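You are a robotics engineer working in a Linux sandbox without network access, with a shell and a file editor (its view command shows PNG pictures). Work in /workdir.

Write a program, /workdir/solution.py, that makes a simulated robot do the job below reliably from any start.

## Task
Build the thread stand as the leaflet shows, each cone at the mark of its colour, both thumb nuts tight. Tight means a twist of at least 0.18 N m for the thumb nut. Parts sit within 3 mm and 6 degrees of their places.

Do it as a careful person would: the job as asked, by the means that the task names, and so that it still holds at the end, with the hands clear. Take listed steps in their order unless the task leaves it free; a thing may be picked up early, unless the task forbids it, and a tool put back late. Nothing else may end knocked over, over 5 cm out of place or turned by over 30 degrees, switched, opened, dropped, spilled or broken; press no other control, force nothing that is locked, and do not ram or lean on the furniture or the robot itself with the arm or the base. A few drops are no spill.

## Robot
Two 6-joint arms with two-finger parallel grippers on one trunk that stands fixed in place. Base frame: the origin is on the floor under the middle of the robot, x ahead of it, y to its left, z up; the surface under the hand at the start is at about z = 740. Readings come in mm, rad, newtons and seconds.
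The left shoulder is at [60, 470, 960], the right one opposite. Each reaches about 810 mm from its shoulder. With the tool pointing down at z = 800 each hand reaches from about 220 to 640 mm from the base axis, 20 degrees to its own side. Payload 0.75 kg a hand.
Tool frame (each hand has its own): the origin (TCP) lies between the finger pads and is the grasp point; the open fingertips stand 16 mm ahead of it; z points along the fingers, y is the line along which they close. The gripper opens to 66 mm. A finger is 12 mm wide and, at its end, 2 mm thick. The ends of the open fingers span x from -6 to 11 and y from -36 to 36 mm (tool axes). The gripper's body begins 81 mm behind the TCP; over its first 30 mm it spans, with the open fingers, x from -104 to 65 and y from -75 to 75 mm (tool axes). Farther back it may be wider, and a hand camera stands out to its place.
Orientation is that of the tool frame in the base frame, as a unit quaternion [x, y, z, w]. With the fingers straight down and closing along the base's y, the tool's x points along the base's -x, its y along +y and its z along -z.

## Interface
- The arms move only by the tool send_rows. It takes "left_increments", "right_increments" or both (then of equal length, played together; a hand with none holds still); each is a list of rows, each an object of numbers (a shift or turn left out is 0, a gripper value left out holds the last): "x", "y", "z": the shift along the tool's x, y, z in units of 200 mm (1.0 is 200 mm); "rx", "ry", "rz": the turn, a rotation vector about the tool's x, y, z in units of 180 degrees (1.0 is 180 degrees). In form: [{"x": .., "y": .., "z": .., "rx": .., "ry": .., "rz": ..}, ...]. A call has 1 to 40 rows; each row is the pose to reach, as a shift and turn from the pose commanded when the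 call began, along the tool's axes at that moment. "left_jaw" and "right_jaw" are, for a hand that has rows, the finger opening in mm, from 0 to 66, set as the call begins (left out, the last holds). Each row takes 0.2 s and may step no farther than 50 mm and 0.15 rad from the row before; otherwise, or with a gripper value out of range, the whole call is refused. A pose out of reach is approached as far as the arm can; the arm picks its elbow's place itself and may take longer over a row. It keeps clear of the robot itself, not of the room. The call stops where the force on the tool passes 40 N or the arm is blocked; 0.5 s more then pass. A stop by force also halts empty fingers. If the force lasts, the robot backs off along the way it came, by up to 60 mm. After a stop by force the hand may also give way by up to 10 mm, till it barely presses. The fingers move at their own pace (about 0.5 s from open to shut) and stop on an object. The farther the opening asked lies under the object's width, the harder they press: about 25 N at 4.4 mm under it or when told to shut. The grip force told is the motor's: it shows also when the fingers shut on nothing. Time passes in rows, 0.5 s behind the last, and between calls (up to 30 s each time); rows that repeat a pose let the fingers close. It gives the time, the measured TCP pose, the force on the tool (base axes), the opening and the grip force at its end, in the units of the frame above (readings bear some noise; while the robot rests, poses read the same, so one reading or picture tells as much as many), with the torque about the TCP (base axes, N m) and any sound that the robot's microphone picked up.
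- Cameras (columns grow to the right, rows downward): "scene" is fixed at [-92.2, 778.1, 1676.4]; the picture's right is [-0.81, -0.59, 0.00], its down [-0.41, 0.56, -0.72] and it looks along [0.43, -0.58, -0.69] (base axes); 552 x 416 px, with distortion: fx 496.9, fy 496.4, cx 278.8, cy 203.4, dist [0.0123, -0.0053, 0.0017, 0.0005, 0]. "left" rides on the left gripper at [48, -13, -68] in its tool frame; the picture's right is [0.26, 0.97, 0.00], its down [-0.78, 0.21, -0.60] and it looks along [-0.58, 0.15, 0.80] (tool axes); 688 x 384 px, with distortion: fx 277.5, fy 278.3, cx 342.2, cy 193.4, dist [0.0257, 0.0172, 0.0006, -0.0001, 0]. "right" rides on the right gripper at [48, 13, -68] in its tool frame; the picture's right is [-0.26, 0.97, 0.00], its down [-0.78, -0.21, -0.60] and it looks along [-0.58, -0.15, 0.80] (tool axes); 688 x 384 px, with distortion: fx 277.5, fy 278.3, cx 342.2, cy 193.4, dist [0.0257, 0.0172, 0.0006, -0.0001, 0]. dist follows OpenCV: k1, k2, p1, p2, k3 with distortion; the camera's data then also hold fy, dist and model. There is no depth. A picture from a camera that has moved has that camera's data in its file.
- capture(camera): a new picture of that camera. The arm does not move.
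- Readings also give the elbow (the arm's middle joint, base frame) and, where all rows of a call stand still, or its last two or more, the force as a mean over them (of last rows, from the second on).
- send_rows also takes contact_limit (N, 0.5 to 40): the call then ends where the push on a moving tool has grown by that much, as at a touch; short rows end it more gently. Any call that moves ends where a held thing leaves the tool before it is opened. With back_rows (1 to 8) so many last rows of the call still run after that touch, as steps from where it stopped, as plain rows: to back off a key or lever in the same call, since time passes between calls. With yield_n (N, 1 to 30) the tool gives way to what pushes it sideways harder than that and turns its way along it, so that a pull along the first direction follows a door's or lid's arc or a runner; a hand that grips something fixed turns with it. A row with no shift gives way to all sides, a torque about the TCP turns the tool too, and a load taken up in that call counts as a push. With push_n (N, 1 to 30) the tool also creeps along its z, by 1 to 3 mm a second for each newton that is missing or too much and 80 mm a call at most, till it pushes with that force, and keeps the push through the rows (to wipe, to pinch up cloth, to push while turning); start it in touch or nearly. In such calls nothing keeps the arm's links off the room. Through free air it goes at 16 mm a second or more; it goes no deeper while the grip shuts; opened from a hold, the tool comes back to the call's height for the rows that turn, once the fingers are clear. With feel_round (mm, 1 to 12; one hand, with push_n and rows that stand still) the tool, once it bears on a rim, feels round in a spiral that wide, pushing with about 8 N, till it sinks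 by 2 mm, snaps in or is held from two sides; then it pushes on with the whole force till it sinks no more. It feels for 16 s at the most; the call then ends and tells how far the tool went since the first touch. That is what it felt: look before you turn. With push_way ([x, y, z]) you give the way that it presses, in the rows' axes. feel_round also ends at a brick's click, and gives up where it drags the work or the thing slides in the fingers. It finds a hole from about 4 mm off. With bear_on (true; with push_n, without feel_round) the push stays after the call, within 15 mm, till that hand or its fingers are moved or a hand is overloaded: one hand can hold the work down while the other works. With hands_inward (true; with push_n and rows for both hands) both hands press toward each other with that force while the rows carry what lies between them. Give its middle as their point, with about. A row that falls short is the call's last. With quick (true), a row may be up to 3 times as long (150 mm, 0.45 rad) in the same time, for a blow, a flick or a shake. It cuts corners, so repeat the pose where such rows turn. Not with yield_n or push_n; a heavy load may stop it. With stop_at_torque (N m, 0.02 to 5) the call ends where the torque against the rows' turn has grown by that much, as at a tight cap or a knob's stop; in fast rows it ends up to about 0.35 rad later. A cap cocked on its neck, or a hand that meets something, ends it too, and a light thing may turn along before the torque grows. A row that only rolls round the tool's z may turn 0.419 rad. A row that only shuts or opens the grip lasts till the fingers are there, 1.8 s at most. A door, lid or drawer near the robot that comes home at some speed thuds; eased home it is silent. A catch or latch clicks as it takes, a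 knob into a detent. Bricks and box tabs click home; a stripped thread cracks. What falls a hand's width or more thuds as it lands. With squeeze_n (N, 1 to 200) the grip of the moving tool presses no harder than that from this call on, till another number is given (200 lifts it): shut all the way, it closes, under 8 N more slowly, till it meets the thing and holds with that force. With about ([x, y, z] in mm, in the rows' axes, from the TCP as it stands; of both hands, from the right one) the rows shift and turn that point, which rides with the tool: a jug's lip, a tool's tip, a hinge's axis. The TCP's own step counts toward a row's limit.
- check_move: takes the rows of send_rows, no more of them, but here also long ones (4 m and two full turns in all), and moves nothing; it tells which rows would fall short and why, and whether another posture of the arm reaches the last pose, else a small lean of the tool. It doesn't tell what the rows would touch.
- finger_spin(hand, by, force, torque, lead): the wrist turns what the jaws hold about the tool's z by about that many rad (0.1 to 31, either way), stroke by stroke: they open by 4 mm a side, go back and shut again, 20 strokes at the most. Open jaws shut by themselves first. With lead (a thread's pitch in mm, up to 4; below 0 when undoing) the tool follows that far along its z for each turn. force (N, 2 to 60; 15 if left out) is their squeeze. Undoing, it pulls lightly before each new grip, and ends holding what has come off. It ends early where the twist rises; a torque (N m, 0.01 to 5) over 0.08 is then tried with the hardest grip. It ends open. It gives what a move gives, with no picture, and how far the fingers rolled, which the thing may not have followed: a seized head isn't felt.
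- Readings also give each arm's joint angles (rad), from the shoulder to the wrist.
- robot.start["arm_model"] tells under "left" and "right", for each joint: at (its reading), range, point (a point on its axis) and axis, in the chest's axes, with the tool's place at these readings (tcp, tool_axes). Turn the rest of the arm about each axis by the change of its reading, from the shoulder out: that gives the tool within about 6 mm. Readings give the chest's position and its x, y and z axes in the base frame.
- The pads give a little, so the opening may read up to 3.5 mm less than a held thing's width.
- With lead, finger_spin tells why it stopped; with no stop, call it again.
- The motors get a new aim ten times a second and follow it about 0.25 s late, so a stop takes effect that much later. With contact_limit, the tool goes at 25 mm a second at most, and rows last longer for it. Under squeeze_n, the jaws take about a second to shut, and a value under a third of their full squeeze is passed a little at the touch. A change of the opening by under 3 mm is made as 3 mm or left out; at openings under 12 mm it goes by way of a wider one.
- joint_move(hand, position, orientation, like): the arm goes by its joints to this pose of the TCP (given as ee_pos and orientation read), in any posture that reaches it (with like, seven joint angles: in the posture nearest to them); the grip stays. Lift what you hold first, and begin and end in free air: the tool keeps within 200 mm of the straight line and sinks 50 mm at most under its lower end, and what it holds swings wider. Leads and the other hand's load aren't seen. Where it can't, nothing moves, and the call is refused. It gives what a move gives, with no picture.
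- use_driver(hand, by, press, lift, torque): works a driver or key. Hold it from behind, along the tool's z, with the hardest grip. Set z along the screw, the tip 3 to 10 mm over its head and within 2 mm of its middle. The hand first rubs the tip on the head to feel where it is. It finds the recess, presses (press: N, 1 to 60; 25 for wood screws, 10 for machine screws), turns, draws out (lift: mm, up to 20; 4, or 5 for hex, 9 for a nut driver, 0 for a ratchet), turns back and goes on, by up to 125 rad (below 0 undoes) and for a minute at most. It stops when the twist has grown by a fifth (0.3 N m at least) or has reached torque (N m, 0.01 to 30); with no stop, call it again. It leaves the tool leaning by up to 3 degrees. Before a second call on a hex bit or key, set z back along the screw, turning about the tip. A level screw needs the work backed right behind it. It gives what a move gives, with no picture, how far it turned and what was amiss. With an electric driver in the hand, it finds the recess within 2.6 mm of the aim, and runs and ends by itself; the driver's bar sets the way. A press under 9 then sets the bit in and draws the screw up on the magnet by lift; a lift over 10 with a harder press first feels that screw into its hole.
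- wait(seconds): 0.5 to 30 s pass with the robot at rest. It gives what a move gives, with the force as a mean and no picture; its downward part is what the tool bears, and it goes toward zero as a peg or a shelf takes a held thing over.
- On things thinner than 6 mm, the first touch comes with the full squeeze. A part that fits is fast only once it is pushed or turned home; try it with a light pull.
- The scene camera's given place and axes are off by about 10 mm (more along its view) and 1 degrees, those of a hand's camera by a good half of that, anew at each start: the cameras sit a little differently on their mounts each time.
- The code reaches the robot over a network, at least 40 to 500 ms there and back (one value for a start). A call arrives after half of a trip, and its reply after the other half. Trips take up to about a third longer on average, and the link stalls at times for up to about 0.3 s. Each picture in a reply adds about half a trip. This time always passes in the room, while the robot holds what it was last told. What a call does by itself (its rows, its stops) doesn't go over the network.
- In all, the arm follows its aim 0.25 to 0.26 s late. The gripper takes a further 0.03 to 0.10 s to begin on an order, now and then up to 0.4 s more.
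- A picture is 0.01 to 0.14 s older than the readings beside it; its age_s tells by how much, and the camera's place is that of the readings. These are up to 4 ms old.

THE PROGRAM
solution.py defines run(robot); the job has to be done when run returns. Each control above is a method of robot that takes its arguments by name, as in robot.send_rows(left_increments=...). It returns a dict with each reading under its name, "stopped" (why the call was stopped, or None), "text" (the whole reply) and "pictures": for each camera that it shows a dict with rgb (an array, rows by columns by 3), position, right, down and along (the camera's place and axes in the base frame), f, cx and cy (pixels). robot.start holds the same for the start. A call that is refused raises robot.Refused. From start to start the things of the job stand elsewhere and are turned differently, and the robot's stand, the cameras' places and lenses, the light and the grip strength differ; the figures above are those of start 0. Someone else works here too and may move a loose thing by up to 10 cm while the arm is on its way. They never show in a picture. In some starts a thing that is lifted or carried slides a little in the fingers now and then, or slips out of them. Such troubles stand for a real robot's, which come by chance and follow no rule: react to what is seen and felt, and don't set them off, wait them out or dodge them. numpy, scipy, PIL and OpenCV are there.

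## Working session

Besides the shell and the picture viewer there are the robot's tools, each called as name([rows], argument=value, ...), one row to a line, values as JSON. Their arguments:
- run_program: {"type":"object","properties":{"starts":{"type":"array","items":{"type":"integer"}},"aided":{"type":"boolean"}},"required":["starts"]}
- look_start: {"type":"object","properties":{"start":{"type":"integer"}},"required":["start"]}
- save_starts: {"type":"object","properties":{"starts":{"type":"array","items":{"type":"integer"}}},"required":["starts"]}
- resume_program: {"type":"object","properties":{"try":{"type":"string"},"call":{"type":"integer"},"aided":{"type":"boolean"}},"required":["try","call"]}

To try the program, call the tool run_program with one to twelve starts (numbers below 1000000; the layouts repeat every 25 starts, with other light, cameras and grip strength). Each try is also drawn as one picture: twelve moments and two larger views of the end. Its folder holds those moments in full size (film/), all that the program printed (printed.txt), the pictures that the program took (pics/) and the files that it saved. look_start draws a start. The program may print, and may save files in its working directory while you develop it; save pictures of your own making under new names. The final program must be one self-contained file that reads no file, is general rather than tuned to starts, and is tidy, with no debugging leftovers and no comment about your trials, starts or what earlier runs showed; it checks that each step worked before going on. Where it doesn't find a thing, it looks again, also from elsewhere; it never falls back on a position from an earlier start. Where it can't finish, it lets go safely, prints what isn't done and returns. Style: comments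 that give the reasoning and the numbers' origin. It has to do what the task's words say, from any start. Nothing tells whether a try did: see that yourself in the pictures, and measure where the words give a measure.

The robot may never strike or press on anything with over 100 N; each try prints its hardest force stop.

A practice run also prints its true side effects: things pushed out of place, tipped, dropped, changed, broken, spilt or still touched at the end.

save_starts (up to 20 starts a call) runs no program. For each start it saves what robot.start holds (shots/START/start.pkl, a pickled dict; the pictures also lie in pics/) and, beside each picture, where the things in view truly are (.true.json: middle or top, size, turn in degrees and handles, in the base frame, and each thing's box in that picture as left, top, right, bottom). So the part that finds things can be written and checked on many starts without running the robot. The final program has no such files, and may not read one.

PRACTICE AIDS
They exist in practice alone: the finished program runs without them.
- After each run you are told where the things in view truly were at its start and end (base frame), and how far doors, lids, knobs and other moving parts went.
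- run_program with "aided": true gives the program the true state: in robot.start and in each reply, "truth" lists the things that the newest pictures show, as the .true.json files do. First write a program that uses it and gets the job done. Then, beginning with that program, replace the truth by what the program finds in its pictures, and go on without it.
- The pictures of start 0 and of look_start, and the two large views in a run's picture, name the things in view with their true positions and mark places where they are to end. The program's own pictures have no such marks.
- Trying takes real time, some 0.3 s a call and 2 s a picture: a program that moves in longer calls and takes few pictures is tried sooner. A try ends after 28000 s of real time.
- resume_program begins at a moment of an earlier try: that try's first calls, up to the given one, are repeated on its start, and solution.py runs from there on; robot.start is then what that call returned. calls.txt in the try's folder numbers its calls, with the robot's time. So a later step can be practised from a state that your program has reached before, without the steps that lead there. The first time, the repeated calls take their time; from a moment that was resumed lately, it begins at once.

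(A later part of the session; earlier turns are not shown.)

```bash
cd /workdir && cat src/i_handle.py
```

```text
# ----------------------------------------------------------------------------
# Handling: looking round, picking, carrying, fitting and screwing parts.
# ----------------------------------------------------------------------------

# Tool poses (x, y, z, azimuth, lean), higher than any part, whose pictures cover the work place.
SURVEY = {"left": [(300, 200, 1080, 0, 5), (420, 140, 1060, 10, 10), (440, 420, 1070, -10, 15),
                   (270, 450, 1080, -25, 0)],
          "right": [(400, -100, 1040, 45, 15), (270, -40, 1080, 10, 0), (400, -220, 1050, 10, 12),
                    (270, -260, 1060, 15, 0)]}
PARKED = {"left": (250, 560, 1060, 0, 5), "right": (250, -400, 1040, 0, 5)}

# In the fingers, about the point of the pinch: how well a part sits, and how it may slip.
GRIP_SPREAD = np.diag([0.5, 0.3, 0.5, 0.4 * DEG, 1.0 * DEG, 0.5 * DEG]) ** 2
GRIP_SLACK = np.diag([3.0, 0.4, 3.0, 1.0 * DEG, 6.0 * DEG, 1.0 * DEG]) ** 2
# On its place: how a part may be off by its play, or by not being quite down.
PLAY = {DISH: spread(0.5, 2, 1), HOLDER: spread(0.5, 2, 1), POST: POST_PLAY + spread(0, 2),
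        CONE: spread(1.5, 2, 1), BAR: spread(2, 2, 0.4, 0.4), NUT: spread(0.7, 2, 1)}

# The twist read on a free nut is the wrist's friction, up to 0.07 N m with a noise of 0.025.
# Once the nut bears on the bar it grows by about 0.6 N m a radian; 0.18 is asked for.
BEARING, TIGHT = 0.13, 0.33
TURN_STEP = 0.11
PITCH, MOST_TURNS = 1.0, 11         # an M6 thread; the nut has under 7 mm to go


def tool_at(x, y, z, azimuth, lean):
    return pose((x, y, z), leaning(azimuth * DEG, lean * DEG))


class Place:
    """Where a part belongs, on a parent or on the bench (None).  The part goes on from rise mm
    higher up, finds its way in from catch mm off, and comes to rest short mm too high."""

    def __init__(self, name, kind, parent, local, rise=0.0, catch=1.0, short=0.0):
        self.name, self.kind, self.parent, self.local = name, kind, parent, local
        self.rise, self.catch, self.short = rise, catch, short
        self.part, self.done, self.faults = None, False, 0

    @property
    def pose(self):
        return self.parent.pose @ self.local if self.parent else self.local

    def gates(self, arm):
        """The points of the part that have to find their way in, one after the other.  Each
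        comes with a function: the part's pose as that point enters, aimed an offset beside."""
        return [(np.zeros(3), lambda offset: shifted(self.pose, (*offset, self.rise)))] if self.rise else []


class Hunt:
    """Where to try next for a hole that is believed at offset 0: each try that
    meets the rim makes the offsets within catch of it less likely."""

    def __init__(self, catch):
        self.catch = catch
        self.offsets = np.dstack(np.mgrid[-14:15, -14:15]).reshape(-1, 2) * catch / 3
        self.odds = (1 + (self.offsets ** 2).sum(1) / catch ** 2 / 3) ** -2.5

    def caught(self, offsets):
        return np.exp(-(cdist(offsets, self.offsets) / self.catch) ** 4)

    def best(self):
        return self.offsets[np.argmax(self.caught(self.offsets) @ self.odds)]

    def failed(self, offsets):
        self.odds *= 1 - 0.85 * self.caught(offsets).mean(0)


class Handler(Planner):
    def travel(self, arm, T):
        arm.find_aim()
        arm.follow(self.route(arm, arm.joints(T)))

    def park(self, arm):
        T = tool_at(*PARKED[arm.side])
        if np.linalg.norm((arm.pose - T)[:3, 3]) > 40:
            self.travel(arm, T)

    def by_nearness(self, point):
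        return sorted(self.arms, key=lambda arm: np.linalg.norm(arm.shoulder[:3, 3] - point))

    def inspect(self, points, distance, slant, arms=None):
        """Goes to look at these points with the first arm that has a view of them.  Gives the shot, or None."""
        for arm in arms or self.by_nearness(np.mean(points, 0)):
            self.park(self.other(arm))
            T = self.vantage(arm, points, distance, slant)
            if T is not None:
                self.travel(arm, T)
                if arm.gap < FULL_GAP - 3 and not arm.load:
                    arm.set_jaw(FULL_GAP)
                return self.look(arm)
        return None

    def survey(self):
        """Finds the parts, and with them where each arm truly is.  A second survey looks from other places."""
        shots = []
        self.park(self.right)
        for arm in self.arms:
            for place in SURVEY[arm.side]:
                other = self.random.uniform(-1, 1, 5) * (40, 50, 0, 25, 5) * min(self.setbacks, 1)
                self.travel(arm, tool_at(*place + other))
                shots.append(self.shoot(arm, fingers=True))
            self.park(arm)
            if not any(self.anchor(shot) for shot in shots if shot.arm is arm):
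                raise Trouble(f"the {arm.side} camera does not show the foot")
        for shot in shots:
            self.match(shot, self.foot)
            self.match(shot, self.leaflet)
        self.find(shots)
        self.refilter(shots)

    def seek(self):
        """Takes some looks for lost parts: at what may be one, else where they are likeliest by then."""
        points = apply(self.leaflet.pose, WORK_PLACE)
        near, followed = cdist(points, points) < 90, []
        for looks in itertools.count():
            hints = [hint for hint in self.trace()
                     if sum(np.linalg.norm(hint.mean(0) - old) < 50 for old in followed) < 4]
            if not self.lost() or looks == 10:
                return
            # From this far all of the part is in view, and the fingers are above it however it stands.
            distance = 190 + 0.8 * max(max(part.kind.high[2], part.kind.radius) for part in self.lost())
            if hints:
                followed.append(hints[0].mean(0))
                self.inspect(hints[0], distance, self.random.uniform(18, 40))
            else:
                patch = near[np.argmax(near @ self.odds)]
                self.inspect(points[patch], max(distance, 290), self.random.uniform(15, 40))
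                self.odds[patch] *= 0.6

    def pick(self, move):
        arm, part, hold, planned = move.arm, move.part, move.hold, move.part.pose

        def tool(distance):
            return backed(part.pose @ move.grip, distance)

        def still_there():
            shot = self.look(arm)
            if part not in self.known() or np.linalg.norm((part.pose - planned)[:3, 3]) > 8:
                raise Trouble(f"the {part.kind.name} has been moved")
            return part in shot.fits

        self.park(self.other(arm))
        if arm.gap > hold.opening + 3:
            arm.set_jaw(hold.opening)
        far = arm.joints(tool(APPROACH + 90))       # a first look, before the hand is among the things
        if in_range(far, 0.05) and self.clearance(arm, far, arm.gap, travelling=True) > 15:
            self.travel(arm, tool(APPROACH + 90))
            still_there()
        self.travel(arm, tool(APPROACH))
        if arm.gap < hold.opening - 3:
            arm.set_jaw(hold.opening)
        seen = still_there()
        arm.way_out = arm.pose[:3, 3]
        arm.glide(tool(APPROACH / 3))
        if not (still_there() or seen):
            self.lose(part)
            raise Trouble(f"the {part.kind.name} is not in view")
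        arm.glide(tool(5), 4)
        arm.settle(tool(0), hold.pinch, 1.8)
        self.grip(arm, part)
        # The pads centre the part and set it parallel to themselves.
        pinch, lift = pose(hold.pinch), raised(arm.pose, part.lift)
        off = untwist(inverse(arm.pose @ pinch) @ part.pose @ move.grip @ pinch) * (1, 0, 1, 0, 1, 0)
        carry = adjoint(move.grip @ pinch)
        part.rest(arm, pinch @ twist(off) @ inverse(move.grip @ pinch),
                  carry @ GRIP_SPREAD @ carry.T, carry @ GRIP_SLACK @ carry.T, 0)
        arm.load, arm.held_gap, arm.way_out = part, arm.gap, lift[:3, 3]
        arm.glide(lift, 5, free=False)
        arm.way_out = None
        self.look(arm)

    def grip(self, arm, part):
        arm.set_jaw(0)
        if not -4 < arm.gap - HOLDS[part.kind].width < 2:       # the pads give by up to 3.5 mm
            raise Trouble(f"the fingers missed the {part.kind.name}")

    def face(self, arm, place):
        """Of the turns about its axis that leave the load the same, takes the best for this place as its own."""
        part = arm.load
        scores, grips = self.rate(arm, part.kind, place.pose[None], inverse(part.local)[None], place.rise)
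        if scores[0, 0] == -np.inf:
            raise Trouble(f"the {part.kind.name} cannot be set down as it is held")
        turned = grips[0, 0] @ part.local
        part.rename(inverse(turned))
        part.slack = adjoint(turned) @ part.slack @ adjoint(turned).T

    def put(self, arm, place):
        part, planned, offset = arm.load, place.pose, (0, 0)

        def tool(height):
            return shifted(place.pose, (*offset, height)) @ inverse(part.local)

        def off_place():
            return (part.pose - place.pose)[:3, 3]

        self.face(arm, place)
        self.travel(arm, tool(place.rise + 22))
        self.look(arm)
        if place.parent and (place.parent not in self.known() or np.linalg.norm((place.pose - planned)[:3, 3]) > 8):
            raise Trouble(f"the {place.parent.kind.name} has been moved")
        arm.way_out = tool(place.rise + 22)[:3, 3]
        for hole, entry in place.gates(arm):
            self.thread(arm, hole, entry, place.catch)
        if place.rise and place.catch < 2:      # a snug part shows where its pin truly is
            offset = off_place()[:2]
        height, last = off_place()[2], place.short + 4
        for height in np.linspace(height, last, int(np.ceil((height - last) / 25)) + 1)[1:] if height > last else []:
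            arm.glide(tool(height), 5, free=False)
        for press, allowed in ((1.5, 3.5), (5.0, 10.0)):       # let go a little high, it drops home
            arm.glide(tool(place.short - press), 2.5, free=False)
            self.look(arm)
            highest = (apply(part.pose, part.kind.outline) - apply(place.pose, part.kind.outline))[:, 2].max()
            if highest < place.short + allowed:
                return self.release(arm, place)
        raise Trouble(f"the {part.kind.name} does not go down")

    def thread(self, arm, hole, entry, catch):
        """Taps until this point of the load has gone in by half the depth of a tap."""
        part, hunt = arm.load, Hunt(catch)
        for _ in range(12):
            offset = hunt.best()
            beside = arm.tap(entry(offset) @ inverse(part.local), apply(part.local, hole), 0.4 * catch)
            self.look(arm)
            off = apply(part.pose, hole) - apply(entry((0, 0)), hole)
            if off[2] < -TAP / 2:
                return
            hunt.failed([offset + beside, off[:2]])
            arm.glide(raised(arm.pose, TAP - off[2]), 4, free=False)
            self.look(arm)
        raise Trouble(f"the {part.kind.name} does not go on")

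    def release(self, arm, place):
        part, way_out = arm.load, backed(arm.pose, APPROACH)
        self.seat(part, place)
        arm.load, arm.way_out = None, way_out[:3, 3]
        arm.set_jaw(arm.opening)
        arm.glide(way_out, 7)
        arm.way_out = None
        self.look(arm)

    def seat(self, part, place):
        """Takes a part that has left the fingers to be on this place, till pictures tell better."""
        if part.fallen:
            part.rest(None, part.pose, part.kind.askew(3), part.kind.askew(3), LIFT)
        elif place.parent is None:
            level = standing(*part.pose[:2, 3], part.kind.lowest(place.pose), yaw_of(part.pose))
            part.stand(level, part.kind.level(2 + 10 * tilt_of(part.pose)))
        else:
            local, play = inverse(place.parent.pose) @ raised(place.pose, place.short), PLAY[part.kind]
            part.rest(place.parent, local, play / 2, play, place.rise + 16)
            part.place, place.part = place, part
            self.foot.loosen(FOOT.level(0.5))

    def stroke(self, arm, nut):
        """Tool poses about a nut's foot for one clockwise stroke.  The fingers point straight down
        if the arm reaches that far; else they lean, and the whole hand swings round the nut."""
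        angles = np.arange(20, -21, -1) * TURN_STEP
        azimuth = np.arctan2(*(nut.pose - arm.shoulder)[1::-1, 3])
        for lean in np.array([0, 15, 20, 25, 30, 35, 40]) * DEG:
            grips = pose((13 + 5 * np.sin(lean)) * UP, leaning(azimuth + angles, lean)) @ pose(-11 * UP)
            q = arm.joints(np.array([shifted(grips, nut.pose[:3, 3] + height * UP) for height in (-7, 0, 45)]))
            good = (in_range(q, 0.05) & (np.abs(q[..., 3]) < 1.1)).all(0)
            good &= self.clearance(arm, q[1], HOLDS[NUT].opening, [nut]) > NARROW
            within = np.abs(angles) < np.abs(angles[~good]).min(initial=np.inf)
            if within.sum() * TURN_STEP > 1.6:
                return grips[within]
        raise Trouble(f"the {arm.side} arm cannot turn the {nut.kind.name}")

    def tighten(self, nut):
        """Screws a nut down stroke by stroke, till the twist shows that it is tight."""
        arm = self.by_nearness(nut.pose[:3, 3])[0]
        grips, twists, turned = self.stroke(arm, nut), [0.0] * 8, 0.0

        def tools(height=0.0):
            return shifted(grips, nut.pose[:3, 3] + height * UP)

        def tight():        # a weak grip may slip at a lower twist, which has to last then
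            return np.mean(twists[-2:]) > TIGHT or np.median(twists[-8:]) > TIGHT - 0.07

        self.park(self.other(arm))
        self.travel(arm, tools(40)[0])
        arm.set_jaw(HOLDS[NUT].opening)
        if nut not in self.look(arm).fits:
            raise Trouble(f"the {nut.kind.name} is not in view")
        arm.way_out, done = arm.pose[:3, 3], 0
        arm.glide(tools(4)[0], 6)
        while not tight() and turned < 2 * np.pi * MOST_TURNS:
            if done:
                arm.follow(arm.joints(tools(2))[done::-1])
            self.look(arm)
            arm.settle(tools()[0], 11 * UP, 2.0)
            self.grip(arm, nut)
            path, done = arm.joints(tools()) - arm.joints(tools()[0]) + arm.q, 0
            while done < len(path) - 1 and not tight():
                rows = path[done + 1:][:4 if max(twists[-2:]) < BEARING else 1]
                arm.follow(rows, free=False)
                twists.append(arm.torque[2])
                done += len(rows)
            arm.way_out = tools(40)[done][:3, 3]
            arm.set_jaw(arm.opening)
            turned += done * TURN_STEP
            nut.local = raised(nut.local, -PITCH * done * TURN_STEP / (2 * np.pi))
            nut.loosen(spread(0.2, 0.5))
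        arm.glide(tools(40)[done], 6)
        arm.way_out = None
        if not tight():
            raise Trouble(f"the {nut.kind.name} does not get tight")
```

```bash
cd /workdir && cat src/j_job.py
```

```text
# ----------------------------------------------------------------------------
# The job: the leaflet's steps, and what to do when one of them fails.
# ----------------------------------------------------------------------------

SEAT = 16.3         # the height on the foot at which dishes and posts come to rest
STUD = POST_TOP - POST_SHOULDER
NUT_SHORT = 6.6     # a nut slides onto the stud's plain tip; this much is left to screw
MOST_SETBACKS, MOST_ACTIONS = 10, 160       # setbacks in a row; the job takes about 50 actions


class Span(Place):
    """The bar's place.  The posts have some play, so it is reckoned from where their tops are."""

    def __init__(self, foot, posts):
        super().__init__("the guide bar", BAR, foot, None, STUD)
        self.posts = posts

    def points(self, height):
        return np.array([apply((place.part or place).pose, height * UP) for place in self.posts])

    @staticmethod
    def level(left, right):
        return standing(*(left + right) / 2, np.arctan2(right[0] - left[0], left[1] - right[1]))

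    @property
    def pose(self):
        return self.level(*self.points(POST_SHOULDER))

    def gates(self, arm):
        """The studs need not be quite as far apart as the holes.  So the bar dips toward the arm, by
        nearly two taps' depth over its length: that end goes on first and can then draw its post along."""
        near = int(arm.side == "right")
        dip = turn(0, -0.95 * TAP / SOCKETS[near])

        def gate(end):
            hole = np.array([0, SOCKETS[end], 0])

            def entry(offset):
                tips = self.points(POST_TOP)
                tips[end, :2] += offset
                return pose(tips[end], self.level(*tips)[:3, :3] @ dip) @ pose(-hole)

            return hole, entry

        return [gate(near), gate(1 - near)]


class Job(Handler):
    def __init__(self, robot):
        super().__init__(robot)

        def on_foot(kind, sides, ys, seat, top, catch):
            return [Place(f"the {side} {kind.name}", kind, self.foot, pose((0, y, seat)), top - seat, catch)
                    for side, y in zip(sides, ys)]

        three, two = ("left", "middle", "right"), ("left", "right")
        dishes = on_foot(DISH, three, SPINDLES, SEAT, SPINDLE_TOP, 1.0)
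        holders = on_foot(HOLDER, three, SPINDLES, SEAT + HUB_TOP, SPINDLE_TOP, 1.0)
        posts = on_foot(POST, two, SOCKETS, SEAT, SOCKET_TOP, 1.8)
        self.cones = on_foot(CONE, three, SPINDLES, SEAT + 3, SPINDLE_TOP, 4.0)
        self.span = Span(self.foot, posts)
        self.nuts = [Place(f"the {side} {NUT.name}", NUT, self.bar, pose((0, y, BAR_TOP)), STUD - BAR_TOP, 1.0, NUT_SHORT)
                     for side, y in zip(two, SOCKETS)]
        # Within a step of the leaflet the tall parts go on from the right, away from the arm that brings them.
        self.steps = [dishes, holders, *([place] for place in posts[::-1] + self.cones[::-1]), [self.span], self.nuts]
        self.places = sum(self.steps, [])
        self.surveyed = self.nuts_out = False
        self.goals = []         # where the part in the hand is to go, once for each try

    def open_places(self):
        step = next((step for step in self.steps if not all(place.done for place in step)), [])
        return [place for place in step if not place.done]

    def loose(self, kind):
        return [part for part in self.known() if part.kind is kind and part.place not in self.places]

    def before(self, goal):
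        """Poses for the loose parts that will be on the stand by the time of this place."""
        earlier = [place for place in self.places[:self.places.index(goal)] if not place.part and place.kind is not goal.kind]
        return {part: place.pose for kind in HOLDS
                for part, place in zip(self.loose(kind), (place for place in earlier if place.kind is kind))}

    def cone_for(self, place):
        """Pairs the loose cones with the free marks so that the colours, as logarithms, differ least."""
        free, cones = [spot for spot in range(3) if not self.cones[spot].part], self.loose(CONE)
        for part, spot, points in ([(self.foot, spot, MARKS[spot] - (1, 0, 0)) for spot in free]
                                   + [(cone, 0, [(0, 0, 180), (40, 0, 60), (-40, 0, 60)]) for cone in cones]):
            if part.colour(spot) is None:
                self.inspect(apply(part.pose, points), self.random.uniform(150, 200), self.random.uniform(45, 60))
        colours = [self.foot.colour(spot) for spot in free] + [cone.colour() for cone in cones]
        if len(cones) < len(free) or any(colour is None for colour in colours):
            raise Trouble("the colours of cones and marks are not all seen")
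        unlike = cdist(*np.split(np.log(np.array(colours) + 15), 2), "sqeuclidean")
        order = min(itertools.permutations(range(len(free))), key=lambda order: np.trace(unlike[:, order]))
        return cones[order[free.index(self.cones.index(place))]]

    def direct(self, parts, places):
        """The best move of one of these parts to one of these places, with that place."""
        poses, rise = np.array([place.pose for place in places]), max((place.rise for place in places), default=0)
        options = [(move, place) for part in parts for move, place in zip(self.moves(part, poses, rise), places) if move]
        return max(options, key=lambda option: option[0].score, default=None)

    def toward(self, part, place, meanwhile=()):
        return self.relays(part, place.pose[None], place.rise, meanwhile)

    def aside(self, move):
        return move and (move, Place("a free spot", move.part.kind, None, move.goal))

    def bring_out_nut(self):
        """The nuts lie behind the foot, where the finished stand will bar the way.  Gives a
        move to a spot from which a hand can take one to its stud later, if needed."""
        later, nuts = self.before(self.nuts[0]), self.loose(NUT)
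        for place in self.nuts:
            with self.supposing(later):
                ready = self.direct(nuts, [place])
            if ready and ready[0].score > 9:
                nuts.remove(ready[0].part)
                continue
            move = best_of(move for nut in nuts for move in self.toward(nut, place, later))
            if move and move.score > (ready[0].score + 3 if ready else 0):
                return self.aside(move)
            if ready:
                nuts.remove(ready[0].part)
        with self.supposing(later):     # what is left can change hands later, if some hand can get at it
            nuts = [nut for nut in nuts if not self.direct([nut], self.nuts)]
        return self.aside(best_of(move for nut in nuts for place in self.nuts for move in self.toward(nut, place, later)))

    def clear_way(self, parts, places):
        """A move that takes a cone, or a small part, out of the way of these parts."""
        for other in self.loose(CONE) + self.loose(NUT) + self.loose(HOLDER):
            with self.supposing({other: raised(other.pose, -500)}):
                if other in parts or not self.direct(parts, places):
                    continue
            goal = next(place for place in self.places if place.kind is other.kind and not place.part)
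            for move in sorted(self.toward(other, goal, self.before(goal)), key=lambda move: -move.score):
                with self.supposing({other: move.goal}):
                    if self.direct(parts, places):
                        return self.aside(move)
        return None

    def shelves(self, part, arms, sway=0.0):
        """The places where a part can wait upright."""
        if part.kind is BAR:
            return [Place("its rests", BAR, None, raised(self.rests.pose, REST_TOP))]
        if part.kind is POST:
            slots = [Place("the rack", POST, self.rack, pose((x, 0, RACK_FLOOR)), RACK_LIFT - 16, 1.8) for x in RACK_SLOTS]
            return [slot for slot in slots if self.distance(apply(slot.pose, [100 * UP]), 30, [part])[0] > 10]
        return [Place("a free spot", part.kind, None, T) for T in self.spots(part, [arms], 120, 0, sway)]

    def righting(self, part, places):
        """A move that stands a fallen part up.  The hand can turn it by little more than a right angle,
        and not toward every side, so it may first have to be laid down another way round."""
        sway = 9 / max(2 * part.kind.radius, part.kind.high[2])     # let go, it tips home by 9 mm at most
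        goals = [place for place in places if place.kind is POST is part.kind] + self.shelves(part, self.arms, sway)
        found = self.direct([part], goals)
        if found and found[0].score > 3 or not goals:
            return found
        poses = np.array([goal.pose for goal in goals[:16]])
        other = best_of(self.relays(part, poses, LIFT, (), part.kind.lies[1] * DEG, sway))
        return self.aside(other) if other and (not found or other.score > found[0].score + 3) else found

    def next_move(self, places):
        kind = places[0].kind
        for part in self.known():
            found = part.fallen and part.kind in FALLEN_HOLDS and self.righting(part, places)
            if found:
                return found
        parts = [self.cone_for(places[0])] if kind is CONE else self.loose(kind)
        if kind is POST and not self.nuts_out:
            found = self.bring_out_nut()
            if found:
                return found
            self.nuts_out = True
        found = self.direct(parts, places)
        if kind not in (POST, BAR) and (not found or found[0].score < 4):      # a tight grip is worth a detour
            relay = best_of(move for part in parts for place in places for move in self.toward(part, place))
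            if relay and (not found or relay.score > found[0].score + 4):
                return self.aside(relay)
        return found or self.clear_way(parts, places)

    def refuge(self, arm):
        """Where to set down a load that cannot go on its place, so that it can be gripped anew."""
        part = arm.load
        beds = [Place("a free spot", part.kind, None, T) for tilt in part.kind.lies[:2][-1:]
                for T in self.spots(part, [[arm]], 200, tilt * DEG)]
        for places in (self.shelves(part, [arm]), beds):
            poses = np.array([place.pose for place in places]).reshape(-1, 4, 4)
            scores = self.rate(arm, part.kind, poses, inverse(part.local)[None], LIFT)[0][:, 0]
            scores -= np.linalg.norm((poses - part.pose)[:, :3, 3], axis=1) / 60
            if scores.max(initial=-np.inf) > -np.inf:
                return places[scores.argmax()]
        raise Trouble(f"there is no room for the {part.kind.name}")

    def seated(self, place):
        """Whether pictures show the part on its place, well within the 3 mm and 6 degrees allowed."""
        part, middle = place.part, place.kind.high[2] / 2 * UP
        for slant in (60, 45, 70):
            shot = self.inspect(apply(part.pose, part.kind.outline[::5] * (1.3, 1, 1) + 3 * UP),
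                                150 + 1.2 * part.kind.high.max(), slant)
            if shot and part in shot.fits:
                off = inverse(place.pose) @ part.pose
                return np.linalg.norm(apply(off, middle) - middle) < 2.4 and tilt_of(off) < 4.5 * DEG
        self.lose(part)
        raise Trouble(f"{place.name} is not seen on its place")

    def finish(self, place):
        """Checks a part that has been put on.  One that sits badly is taken up and put on again,
        twice at most: if it then still looks the same, the fault is likelier in the measuring."""
        if place.kind is NUT:
            self.tighten(place.part)
        if self.seated(place) or place.faults == 2:
            place.done, self.setbacks = True, 0
            return
        place.faults += 1
        again = place.kind is not NUT and self.direct([place.part], [place])
        if again:
            self.fetch(*again)

    def fetch(self, move, place):
        if place is self.span:      # the hand will not see both studs while it holds the bar
            for tip in place.points(POST_TOP):
                self.inspect([tip + 3 * UP], 190, 50, [move.arm])
        self.goals = [place, place]
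        self.pick(move)

    def advance(self):
        """Takes the next action, going by the state of things alone."""
        loaded, places = [arm for arm in self.arms if arm.load], self.open_places()
        if not self.surveyed:
            self.survey()
            self.surveyed = True
        if self.lost() and (not loaded or self.foot.lost):
            self.seek()
            for part in self.known():
                self.claim(part)
        if loaded:
            self.put(loaded[0], self.goals.pop() if self.goals and not self.foot.lost else self.refuge(loaded[0]))
        elif self.foot.lost or self.lost() and self.setbacks < 3:     # later it may come to light as others go
            raise Trouble(f"the {self.lost()[0].kind.name} is not found")
        elif any(place.part for place in places):
            self.finish(next(place for place in places if place.part))
        else:
            found = self.next_move(places)
            if not found:
                raise Trouble(f"no way is found to bring {places[0].name}")
            self.fetch(*found)

    def claim(self, part):
        """Whether a loose part is on an open place, or over its pin, and is then taken to sit there."""
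        for place in self.open_places():
            off = (part.pose - place.pose)[:3, 3]
            if (place.kind is part.kind and not (place.part or part.place or part.fallen)
                    and np.linalg.norm(off[:2]) < 4 and -5 < off[2] < place.rise + 25):
                self.seat(part, place)
                return True
        return False

    def withdraw(self, arm):
        """After a setback: takes stock of the fingers, and leaves the way the hand came in."""
        if arm.dropped():
            part, arm.load = arm.load, None
            if not self.claim(part):
                self.lose(part)
        if not arm.load and arm.gap < arm.opening - 3:
            arm.set_jaw(arm.opening)
        if arm.way_out is not None:
            goal, arm.way_out = pose(arm.way_out, arm.pose[:3, :3]), None
            arm.glide(goal, 5, free=False)
            self.look(arm)

    def attempt(self, action, *arguments):
        """Runs an action, and gets the hands clear if it fails."""
        try:
            action(*arguments)
        except (Trouble, self.left.robot.Refused) as trouble:
            print(f"Setback: {trouble}")
            self.setbacks += 1
            for arm in self.arms:
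                with contextlib.suppress(Trouble, arm.robot.Refused):
                    self.withdraw(arm)

    def build(self):
        for _ in range(MOST_ACTIONS):
            if self.open_places() and self.setbacks < MOST_SETBACKS:
                self.attempt(self.advance)
        for arm in self.arms * 3:
            if arm.load:
                self.attempt(lambda: self.put(arm, self.refuge(arm)))
            self.attempt(self.park, arm)
        left = [place.name for place in self.places if not place.done]
        print("Not done: " + ", ".join(left) if left else "The thread stand is built and both thumb nuts are tight.")
        for place in self.places:
            if place.done and place.faults == 2:
                print(f"It is not certain that {place.name} sits right.")


def run(robot):
    Job(robot).build()
```

```bash
cd /workdir && cat src/f_world.py
```

```text
# ----------------------------------------------------------------------------
# The parts, and keeping track of them with the hands' cameras.
# ----------------------------------------------------------------------------

class Kind:
    """What the parts of one kind share.  turns: how many turns about z leave it the same.
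    patch: the colour, height and half sizes (or radius) by which it is found.  lies: the
    tilts (degrees, from its shape) at which it can come to rest on the bench after a fall."""

    def __init__(self, name, count, shape, turns, patch=(None,), lies=()):
        self.name, self.count, self.shape, self.patch, self.lies = name, count, shape, patch, lies
        self.turns = standing(0, 0, 0, np.arange(turns) * 2 * np.pi / turns)
        self.round = turns == ROUND
        self.corners = shape.corners()
        points = np.vstack([self.corners] + [edge[0] for edge in shape.parts])
        self.outline = points[np.unique(np.round(points / 16), axis=0, return_index=True)[1]]
        self.radius, self.low, self.high = np.hypot(points[:, 0], points[:, 1]).max(), points.min(0), points.max(0)
        self.middle = (self.low + self.high) / 2
        points = self.low + (self.high - self.low) * qmc.Halton(3, scramble=False).random(1500)
        self.body = points[shape.distance(points) < 0][:70]

    def level(self, shift):
        """The covariance of such a part that stands level and may be this far off."""
        return spread(shift, 0.05, 0.03, 0 if self.round else shift / max(self.radius, 30) / DEG)

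    def askew(self, shift):
        """The covariance of such a part that lies anyhow, if its ends may be this far off."""
        x, y, z = np.maximum(self.high - self.middle, 20)
        deviations = shift / np.array([1, 1, 1, max(y, z), max(x, z), np.inf if self.round else max(x, y)])
        carry = adjoint(pose(self.middle))
        return carry @ np.diag(deviations ** 2) @ carry.T

    def lowest(self, T):
        return apply(T, self.corners)[..., 2].min(-1)

    def lying(self, x, y, yaw, tilt):
        """Poses in which such a part touches the bench with this tilt, its middle over x, y."""
        T = standing(x, y, 0, yaw) @ pose(R=turn(1, tilt)) @ pose(-self.middle)
        return raised(T, TABLE_Z - self.lowest(T))

    def apart(self, A, B):
        """How far two poses differ at the worst corner, but for turns that leave the part the same."""
        return np.linalg.norm(apply(A @ self.turns, self.corners) - apply(B, self.corners), axis=-1).max(1).min()


ROUND = 24      # a round part is tried in steps of 15 degrees
FOOT = Kind("foot", 1, foot_shape(), 1, ("white", PLATE_TOP, 58, 205))
CONE = Kind("cone", 3, cone_shape(), ROUND, ("green", 8, 42), (0, 99))
RACK = Kind("post rack", 1, rack_shape(), 2, ("dark", 12, 52, 22))
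POST = Kind("post", 2, post_shape(), 4, ("white",), (0, 90))
BAR = Kind("bar", 1, bar_shape(), 2, ("white", REST_TOP + BAR_TOP, 12, 202), (0,))
RESTS = Kind("bar rest", 1, rests_shape(), 2)
DISH = Kind("dish", 3, dish_shape(), ROUND, ("white", 7, 53), (0,))
HOLDER = Kind("holder", 3, holder_shape(), ROUND, ("dark", 15, 14), (0, 98, 180))
NUT = Kind("thumb nut", 2, nut_shape(), ROUND, ("dark", 12, 13.5), (0, 90, 180, 46))
LEAFLET = Kind("leaflet", 1, leaflet_shape(), 1)
SURROUNDINGS = surroundings_shape()

# Parts are searched for on the whole bench between its front edge and the wall.
CELL = 3.0
BENCH_X, BENCH_Y = np.meshgrid(np.arange(215, 830, CELL), np.arange(-430, 650, CELL), indexing="ij")
# A part in view has 0.6 to 1 of its edges found, clutter about 0.2, and a nut taken for a holder 0.5.
UNSEEN, SEEN, SURE = 0.27, 0.42, 0.62
FINGER_NOISE = np.diag([1.2, 0.6, 1.8, 0.016, 0.016, 0.016]) ** 2      # their rounded edges are vague
POST_PLAY = spread(0.5, 0.2, 0.7, 1.5)                                  # in a slot or socket
LIFT, RACK_LIFT = 25.0, 40.0
# The colour marks on the foot's front: the middle line of each, and their height.
MARKS, MARK_HEIGHT = [polyline([(-58, y - 14, 9.3), (-58, y + 14, 9.3)], 8) for y in SPINDLES], 8.0
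# Points all over the work place, from the leaflet's lower edge.
WORK_PLACE = np.array(list(itertools.product(np.arange(BENCH_FRONT + 25, 100, 35), np.arange(-420, 480, 35), [12])))


class Part(Frame):
    def __init__(self, belief, kind):
        super().__init__(belief, None, np.eye(4), spread())
        self.kind, self.lost, self.place = kind, True, None
        self.strayed = False        # whether it has ever left its place unseen
        self.slack = spread()       # how it may move unnoticed where it now is
        self.lift = 0.0             # how far it has to go straight up to be free
        self.colours = []           # views of its coloured spots: number, size in the picture, colour

    def rest(self, parent, local, covariance, slack, lift):
        if self.place:
            self.place.part, self.place.done, self.place = None, False, None
        self.put(parent, local, covariance)
        self.slack, self.lift, self.lost = slack, lift, False

    def stand(self, T, covariance):
        self.rest(None, T, covariance, self.kind.level(3.0), LIFT)

    @property
    def fallen(self):
        return tilt_of(self.pose) > 25 * DEG

    def colour(self, spot=0):
        """The median of the three largest views of a spot; None if it has not been seen."""
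        views = sorted((view for view in self.colours if view[0] == spot), key=lambda view: view[1])[-3:]
        return np.median([view[2] for view in views], 0) if views else None


class Shot:
    """A picture of one hand's camera, with the state of the arms at that time."""

    def __init__(self, arm, q, other, view):
        self.arm, self.q, self.gap, self.view = arm, q, arm.gap, view
        self.other_arm = other.spheres(other.q, other.gap)
        self.fits, self.missed = {}, []

    def mask_fingers(self):
        covered, g = np.zeros_like(self.view.clear), self.gap / 2
        corners = np.array([(-1.8, g, 16), (8.1, g, 16), (8.1, g + 1.9, 16), (15.6, g + 19, -23),
                            (16.6, g + 60, -24), (-32, g + 90, -60), (-32, g + 8, -66), (-1.8, g, 16)])
        for way in (1, -1):
            uv = self.view.pixels(apply(inverse(self.arm.camera.local), polyline(corners * (1, way, 1), 12)))
            cv2.fillPoly(covered, [np.clip(uv, -3000, 3000).round().astype(np.int32)], 1)
        self.view.clear = 1 - cv2.dilate(covered, np.ones((9, 9), np.uint8))

    @property
    def camera(self):
        return self.arm.tool(self.q) @ self.arm.camera.local

    def expect(self, frame):
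        """A frame's pose as the camera has it, its twist for each error of the filter,
        and the covariances of that twist: by the readings' noise alone, and in all."""
        tool = self.arm.locate(self.q)
        (camera, own), (T, J) = self.arm.camera.locate(tool), tool if frame is self.arm else frame.locate()
        T = inverse(camera) @ T
        H = J - adjoint(inverse(T)) @ own
        carry = adjoint(inverse(self.arm.camera.local @ T))
        noise = FINGER_NOISE if frame is self.arm else carry @ READING_NOISE @ carry.T * (not frame.rides_on(self.arm))
        return T, H, noise, H @ frame.belief.covariance @ H.T + noise

    def absorb(self, frame, fit):
        T, H, noise, _ = self.expect(frame)
        frame.belief.update(H, fit.information, fit.pull_from(T), noise)
        self.fits[frame] = fit

    def hidden(self, points, parts):
        """Whether these parts or the other arm hide points given in the camera's frame."""
        camera = self.camera
        centres, radii = apply(inverse(camera), self.other_arm[0]), self.other_arm[1]
        ahead = unit(points) @ centres.T
        along = np.clip(ahead, 0, np.linalg.norm(points, axis=1)[:, None])
        hidden = ((centres * centres).sum(1) - along * (2 * ahead - along) < radii ** 2).any(1)
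        for part in parts:
            back = inverse(part.pose) @ camera
            hidden |= part.kind.shape.hides(back[:3, 3], apply(back, points), 0.8)
        return hidden

    def plain(self, points, parts):
        """Whether these points of the room are in plain view."""
        points = apply(inverse(self.camera), points)
        return (points[:, 2] > 30) & self.view.shows(self.view.pixels(points)) & ~self.hidden(points, parts)

    def measure(self, kind, T, covariance, parts):
        """Fits a kind of part near T (camera frame), where these parts don't hide it."""
        fit = self.view.fit(kind.shape, T, covariance, lambda points: self.hidden(points, parts))
        return fit if fit and fit.amount >= 5 else None

    def likeness(self, colour, parts):
        """For each pixel: how much it has this colour, judged against the wooden top (so whatever
        the light), and whether it can tell, being clear of the fingers and these parts."""
        rgb = self.view.rgb + 2
        red, green, blue = rgb[::4, ::4].reshape(-1, 3).T
        wooden = (abs(blue / red - 0.53) < 0.19) & (abs(green / red - 0.77) < 0.15) & (red > 60)
        wood = np.median(np.c_[red, green, blue][wooden], 0) if wooden.sum() > 50 else (180, 145, 100)
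        red, green, blue = np.moveaxis(rgb / wood, -1, 0)
        light = np.maximum(red, green)
        # In grain and shadow the wood keeps its blue at 0.76 to 1.1 of its red, and its light over 0.42.
        score = {"white": np.minimum((blue - 1.2) / 0.3, (red - 0.8) / 0.2), "green": (green - 1.5 * red) / 0.2,
                 "dark": (0.58 - light) / 0.2,
                 "deep": np.max([green - 1.5 * red, 0.76 - blue / red, 0.5 - light], 0) / 0.1,
                 "strange": np.max([blue / red - 1.1, 0.76 - blue / red, 0.42 - light], 0) / 0.1}[colour]
        clear = self.view.without(self.hidden(1500 * self.view.rays(), parts))
        return (np.dstack([np.clip(score, 0, 1), np.ones_like(score)]) * clear).astype(np.float32)


class Tally:
    """The likenesses of several shots, to be looked up at points of the room."""

    def __init__(self, likenesses):
        self.layers = [(inverse(shot.camera), shot.view, image) for shot, image in likenesses.items()]

    def at(self, points):
        """How many of the shots show the colour at each point, and how many can tell."""
        total = 0
        for back, view, image in self.layers:
            seen = apply(back, points)
            total = total + sample(image, np.where(seen[..., 2:] > 30, view.pixels(seen), -9), cv2.BORDER_CONSTANT)
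        return np.moveaxis(total, -1, 0)


def bench_plane(level):
    return np.dstack([BENCH_X, BENCH_Y, np.full_like(BENCH_X, TABLE_Z + level)])


def peaks(rating, bench, least, apart):
    """The cells of the bench's grid with the highest ratings, one by one, leaving out the neighbours' places."""
    points = apply(inverse(bench), bench_plane(10).reshape(-1, 3))
    rating = rating * ((SURROUNDINGS.distance(points) > 0) & (points[:, 0] > BENCH_FRONT + 12)).reshape(rating.shape)
    while rating.max() > least:
        cell = np.unravel_index(rating.argmax(), rating.shape)
        yield cell
        rating[np.hypot(BENCH_X - BENCH_X[cell], BENCH_Y - BENCH_Y[cell]) < apart] = 0


def patches(shots, kind, parts, bench, count):
    """The likeliest poses of a kind on the bench, by its colour patch in these shots.
    Each shot is laid on the plane of the patch, where all views of it coincide."""
    colour, level, *size = kind.patch
    total, views = Tally({shot: shot.likeness(colour, parts) for shot in shots}).at(bench_plane(level))
    maps = total / np.maximum(views, 1), np.minimum(views, 1)
    half = int((np.linalg.norm(size) + 20) / CELL)
    offsets = np.dstack(np.mgrid[-half:half + 1, -half:half + 1]) * CELL
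    yaws = DEG * (np.zeros(1) if kind.round else np.arange(-90, 90, 8) if kind is RACK else np.arange(-42, 43, 1.5))
    ratings = np.zeros((len(yaws), *BENCH_X.shape), np.float32)
    for rating, yaw in zip(ratings, yaws):
        x, y = np.moveaxis(np.abs(offsets @ turn(2, yaw)[:2, :2]), -1, 0)
        beyond = np.hypot(x, y) - size[0] if kind.round else np.maximum(x - size[0], y - size[1])
        for sign, mask in ((1, beyond < 0), (-1, (beyond > 6) & (beyond < 18))):      # the patch, a band round it
            kernel = (mask / mask.sum()).astype(np.float32)
            amount, shown = (cv2.filter2D(m, -1, kernel, borderType=cv2.BORDER_CONSTANT) for m in maps)
            rating += sign * amount / np.maximum(shown, 0.4)
    cells = itertools.islice(peaks(ratings.max(0), bench, 0.3, 1.8 * min(size)), count)
    return [standing(BENCH_X[cell], BENCH_Y[cell], TABLE_Z + REST_TOP * (kind is BAR), yaws[ratings.argmax(0)[cell]])
            for cell in cells]


class World:
    """Both arms and all parts.  A part is lost until a picture has shown it."""

    def __init__(self, robot):
        self.belief = Belief()
        self.left, self.right = self.arms = [Arm(robot, side, self.belief) for side in ("left", "right")]
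        self.parts = [Part(self.belief, kind) for kind in (FOOT, CONE, RACK, POST, BAR, RESTS, DISH, HOLDER, NUT, LEAFLET)
                      for _ in range(kind.count)]
        self.foot, self.rack, self.bar, self.rests, self.leaflet = (
            self.of(kind)[0] for kind in (FOOT, RACK, BAR, RESTS, LEAFLET))
        self.leaflet.stand(standing(650, 105, TABLE_Z), spread(60))     # at the back of the work place
        self.probe = Frame(self.belief, None, np.eye(4), spread())      # stands in for a part being tried
        self.open_view = {}                                             # each camera's view past open fingers
        self.odds = np.ones(len(WORK_PLACE))                            # of finding a lost part at each point
        self.trail = []                                                 # the last shots since a part was lost

    def other(self, arm):
        return self.right if arm is self.left else self.left

    def of(self, kind):
        return [part for part in self.parts if part.kind is kind]

    def lost(self):
        return [part for part in self.parts if part.lost]

    def known(self, but=()):
        return [part for part in self.parts if not any(part.rides_on(other) for other in [*self.lost(), *but])]

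    def shoot(self, arm, fingers=False):
        shot = Shot(arm, arm.q, self.other(arm), View(arm.robot.capture(camera=arm.side)["pictures"][arm.side]))
        if fingers:         # they tell how the camera sits on the hand
            T, _, _, covariance = shot.expect(arm)
            fit = shot.view.fit(fingers_shape(shot.gap), T, covariance)
            if fit and fit.support > 0.55:
                shot.absorb(arm, fit)
        shot.mask_fingers()
        self.open_view.setdefault(arm, shot.view)
        return shot

    def match(self, shot, part):
        """Whether the shot shows the part about where it is believed; None if it can't tell."""
        T, _, _, tight = shot.expect(part)
        others = [other for other in self.known() if other is not part]
        fit = shot.measure(part.kind, T, tight + part.slack / 25, others)
        if fit is None:
            return None
        slack = part.slack
        # A held part may have slid far, and along a post most edges still fit then.
        for wider, good in ((slack, 0.85), (6 * slack, 0.8)) if part is shot.arm.load else ((slack, 0.6),):
            wide = fit.support < good and shot.measure(part.kind, T, tight + wider, others)
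            if wide and wide.support > fit.support + 0.08:
                fit, slack = wide, wider
        if fit.support < SEEN:
            return False if fit.support < UNSEEN and fit.amount > 9 else None
        if fit.evidence(T, tight + slack) > fit.evidence(T, tight) + 2:        # it has moved
            part.loosen(slack)
        shot.absorb(part, fit)
        self.note_colours(shot, part, others)
        return True

    def note_colours(self, shot, part, others):
        """Notes the colour of a cone's thread, or of each mark on the foot's front."""
        T = shot.expect(part)[0]
        eye = inverse(T)[:3, 3]
        if part.kind is FOOT:
            spots, across = MARKS, MARK_HEIGHT * UP
        elif part.kind is CONE:
            out = unit(eye * (1, 1, 0))
            spots, across = [23.4 * out + polyline([55 * UP, 115 * UP], 8)], 20 * np.cross(UP, out)
        else:
            return
        for number, spot in enumerate(spots):
            uv = shot.view.pixels(apply(T, spot))
            sides = np.array([uv[-1] - uv[0], shot.view.pixels(apply(T, spot[4] + across)) - uv[4]])
            size = abs(np.linalg.det(sides)) / np.linalg.norm(sides, axis=1).max()      # its narrow side, in px
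            clear = shot.plain(apply(part.pose, spot), others) & ~part.kind.shape.hides(eye, spot, -0.4)
            if size > 6.5 and clear.sum() > 5:      # narrower, it takes on the colours beside it
                part.colours.append((number, size, np.median(shot.view.colours(uv[clear]), 0) * shot.view.gain))

    def confirm(self, shots, kind, T, covariance):
        """How well the shots bear out a part near T, with the best shot and its fit."""
        self.probe.put(None, T, covariance)
        others, fits = [part for part in self.known() if kind is not FOOT or part is not self.foot], []
        for shot in shots:
            seen, _, _, wide = shot.expect(self.probe)
            fits.append((shot, shot.measure(kind, seen, wide, others)))
        fits = [(shot, fit) for shot, fit in fits if fit]
        if not fits:
            return 0, None, None
        support = np.average([fit.support for _, fit in fits], weights=[fit.amount for _, fit in fits])
        return support, *max(fits, key=lambda pair: (pair[1].support - UNSEEN) * pair[1].amount)

    def anchor(self, shot):
        """An arm's first pictures may be centimetres off.  The foot, found in one by its
        colour, ties that arm to the other."""
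        for T in patches([shot], FOOT, [], self.leaflet.pose, 1):
            support, _, fit = self.confirm([shot], FOOT, T, FOOT.level(5))
            if support > SEEN and fit.amount > 25:
                if self.foot.lost:
                    self.foot.stand(T, FOOT.level(40))
                shot.absorb(self.foot, fit)
                return True
        return False

    def find(self, shots):
        """Searches the shots for lost parts that stand as at the start, the large ones
        first: they hide the rest.  One that may have fallen is left to a closer search."""
        for kinds in ([FOOT], [CONE], [RACK], [POST], [BAR], [DISH], [HOLDER, NUT]):
            lost = [part for part in self.lost()
                    if part.kind in kinds and (part.kind in (FOOT, RACK, POST) or not part.strayed)]
            if not lost or kinds == [POST] and self.rack.lost:
                continue
            if kinds == [POST]:
                poses, covariance = [self.rack.pose @ pose((x, 0, RACK_FLOOR)) for x in RACK_SLOTS], 3 * POST_PLAY
            else:
                poses = patches(shots, kinds[0], self.known(), self.leaflet.pose, len(lost) + 2)
                covariance = kinds[0].level(5)
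            trials = [max(((*self.confirm(shots, kind, T, covariance), kind, T) for kind in kinds),
                          key=lambda trial: trial[0]) for T in poses]
            trials = [trial for trial in trials if trial[0] > (SURE if NUT in kinds else SEEN)]
            for _, best, fit, kind, T in sorted(trials, key=lambda trial: (UNSEEN - trial[0]) * trial[2].amount ** 0.5):
                part = next((part for part in lost if part.lost and part.kind is kind), None)
                rivals = [other for other in self.known() if other.kind in kinds]
                if part and all(np.linalg.norm((other.pose - T)[:3, 3]) > 1.5 * kind.radius for other in rivals):
                    self.restore(part, T)
                    best.absorb(part, fit)
                    for shot in shots:
                        if shot is not best:
                            self.match(shot, part)
        for shot in shots if self.lost() else []:
            points = apply(self.leaflet.pose, WORK_PLACE)
            near = np.linalg.norm(points - shot.camera[:3, 3], axis=1) < 450
            self.odds[near & shot.plain(points, self.known())] *= 0.3

    def lose(self, part):
        """A part that has gone is most likely within 10 cm of where it was."""
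        part.stand(part.pose, spread())
        part.lost, part.strayed, part.colours, self.trail = True, True, part.colours * (part is self.foot), []
        away = np.linalg.norm((apply(self.leaflet.pose, WORK_PLACE) - part.pose[:3, 3])[:, :2], axis=1)
        self.odds = np.maximum(self.odds, 1 + 30 * np.exp(-(away / 110) ** 2))

    def restore(self, part, T):
        part.stand(T, part.kind.level(20))
        if part.kind is POST:
            part.rest(self.rack, inverse(self.rack.pose) @ T, POST_PLAY, POST_PLAY, RACK_LIFT)
        if part.kind is BAR:
            self.rests.stand(raised(T, -REST_TOP), spread())

    def refilter(self, shots):
        """The first updates were made about poses that were far off.  This forgets what
        they taught, starts from where they led, and takes in all the shots anew."""
        for shot in shots:
            for part in self.known([self.rests]):
                self.match(shot, part)
        for frame in self.belief.frames:
            frame.put(frame.parent, frame.local, frame.prior)
        for shot in shots:
            for frame, fit in list(shot.fits.items()):
                shot.absorb(frame, fit)

    def look(self, arm):
        """Takes a picture and refines all that it shows.  A loose part that has gone from its
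        place is lost.  While one is, it may be what hides another, so no more are given up."""
        shot = self.shoot(arm)
        parts = sorted(self.known([self.rests]), key=lambda part: not part.rides_on(arm))
        shot.missed = [part for part in parts if self.match(shot, part) is False]
        for part in [] if self.lost() else shot.missed:
            if part.parent in (None, self.rack) and part is not self.leaflet and part in self.known():
                self.lose(part)
        self.find([shot])
        self.trail = self.trail[-5:] + [shot] if self.lost() else []
        return shot
```

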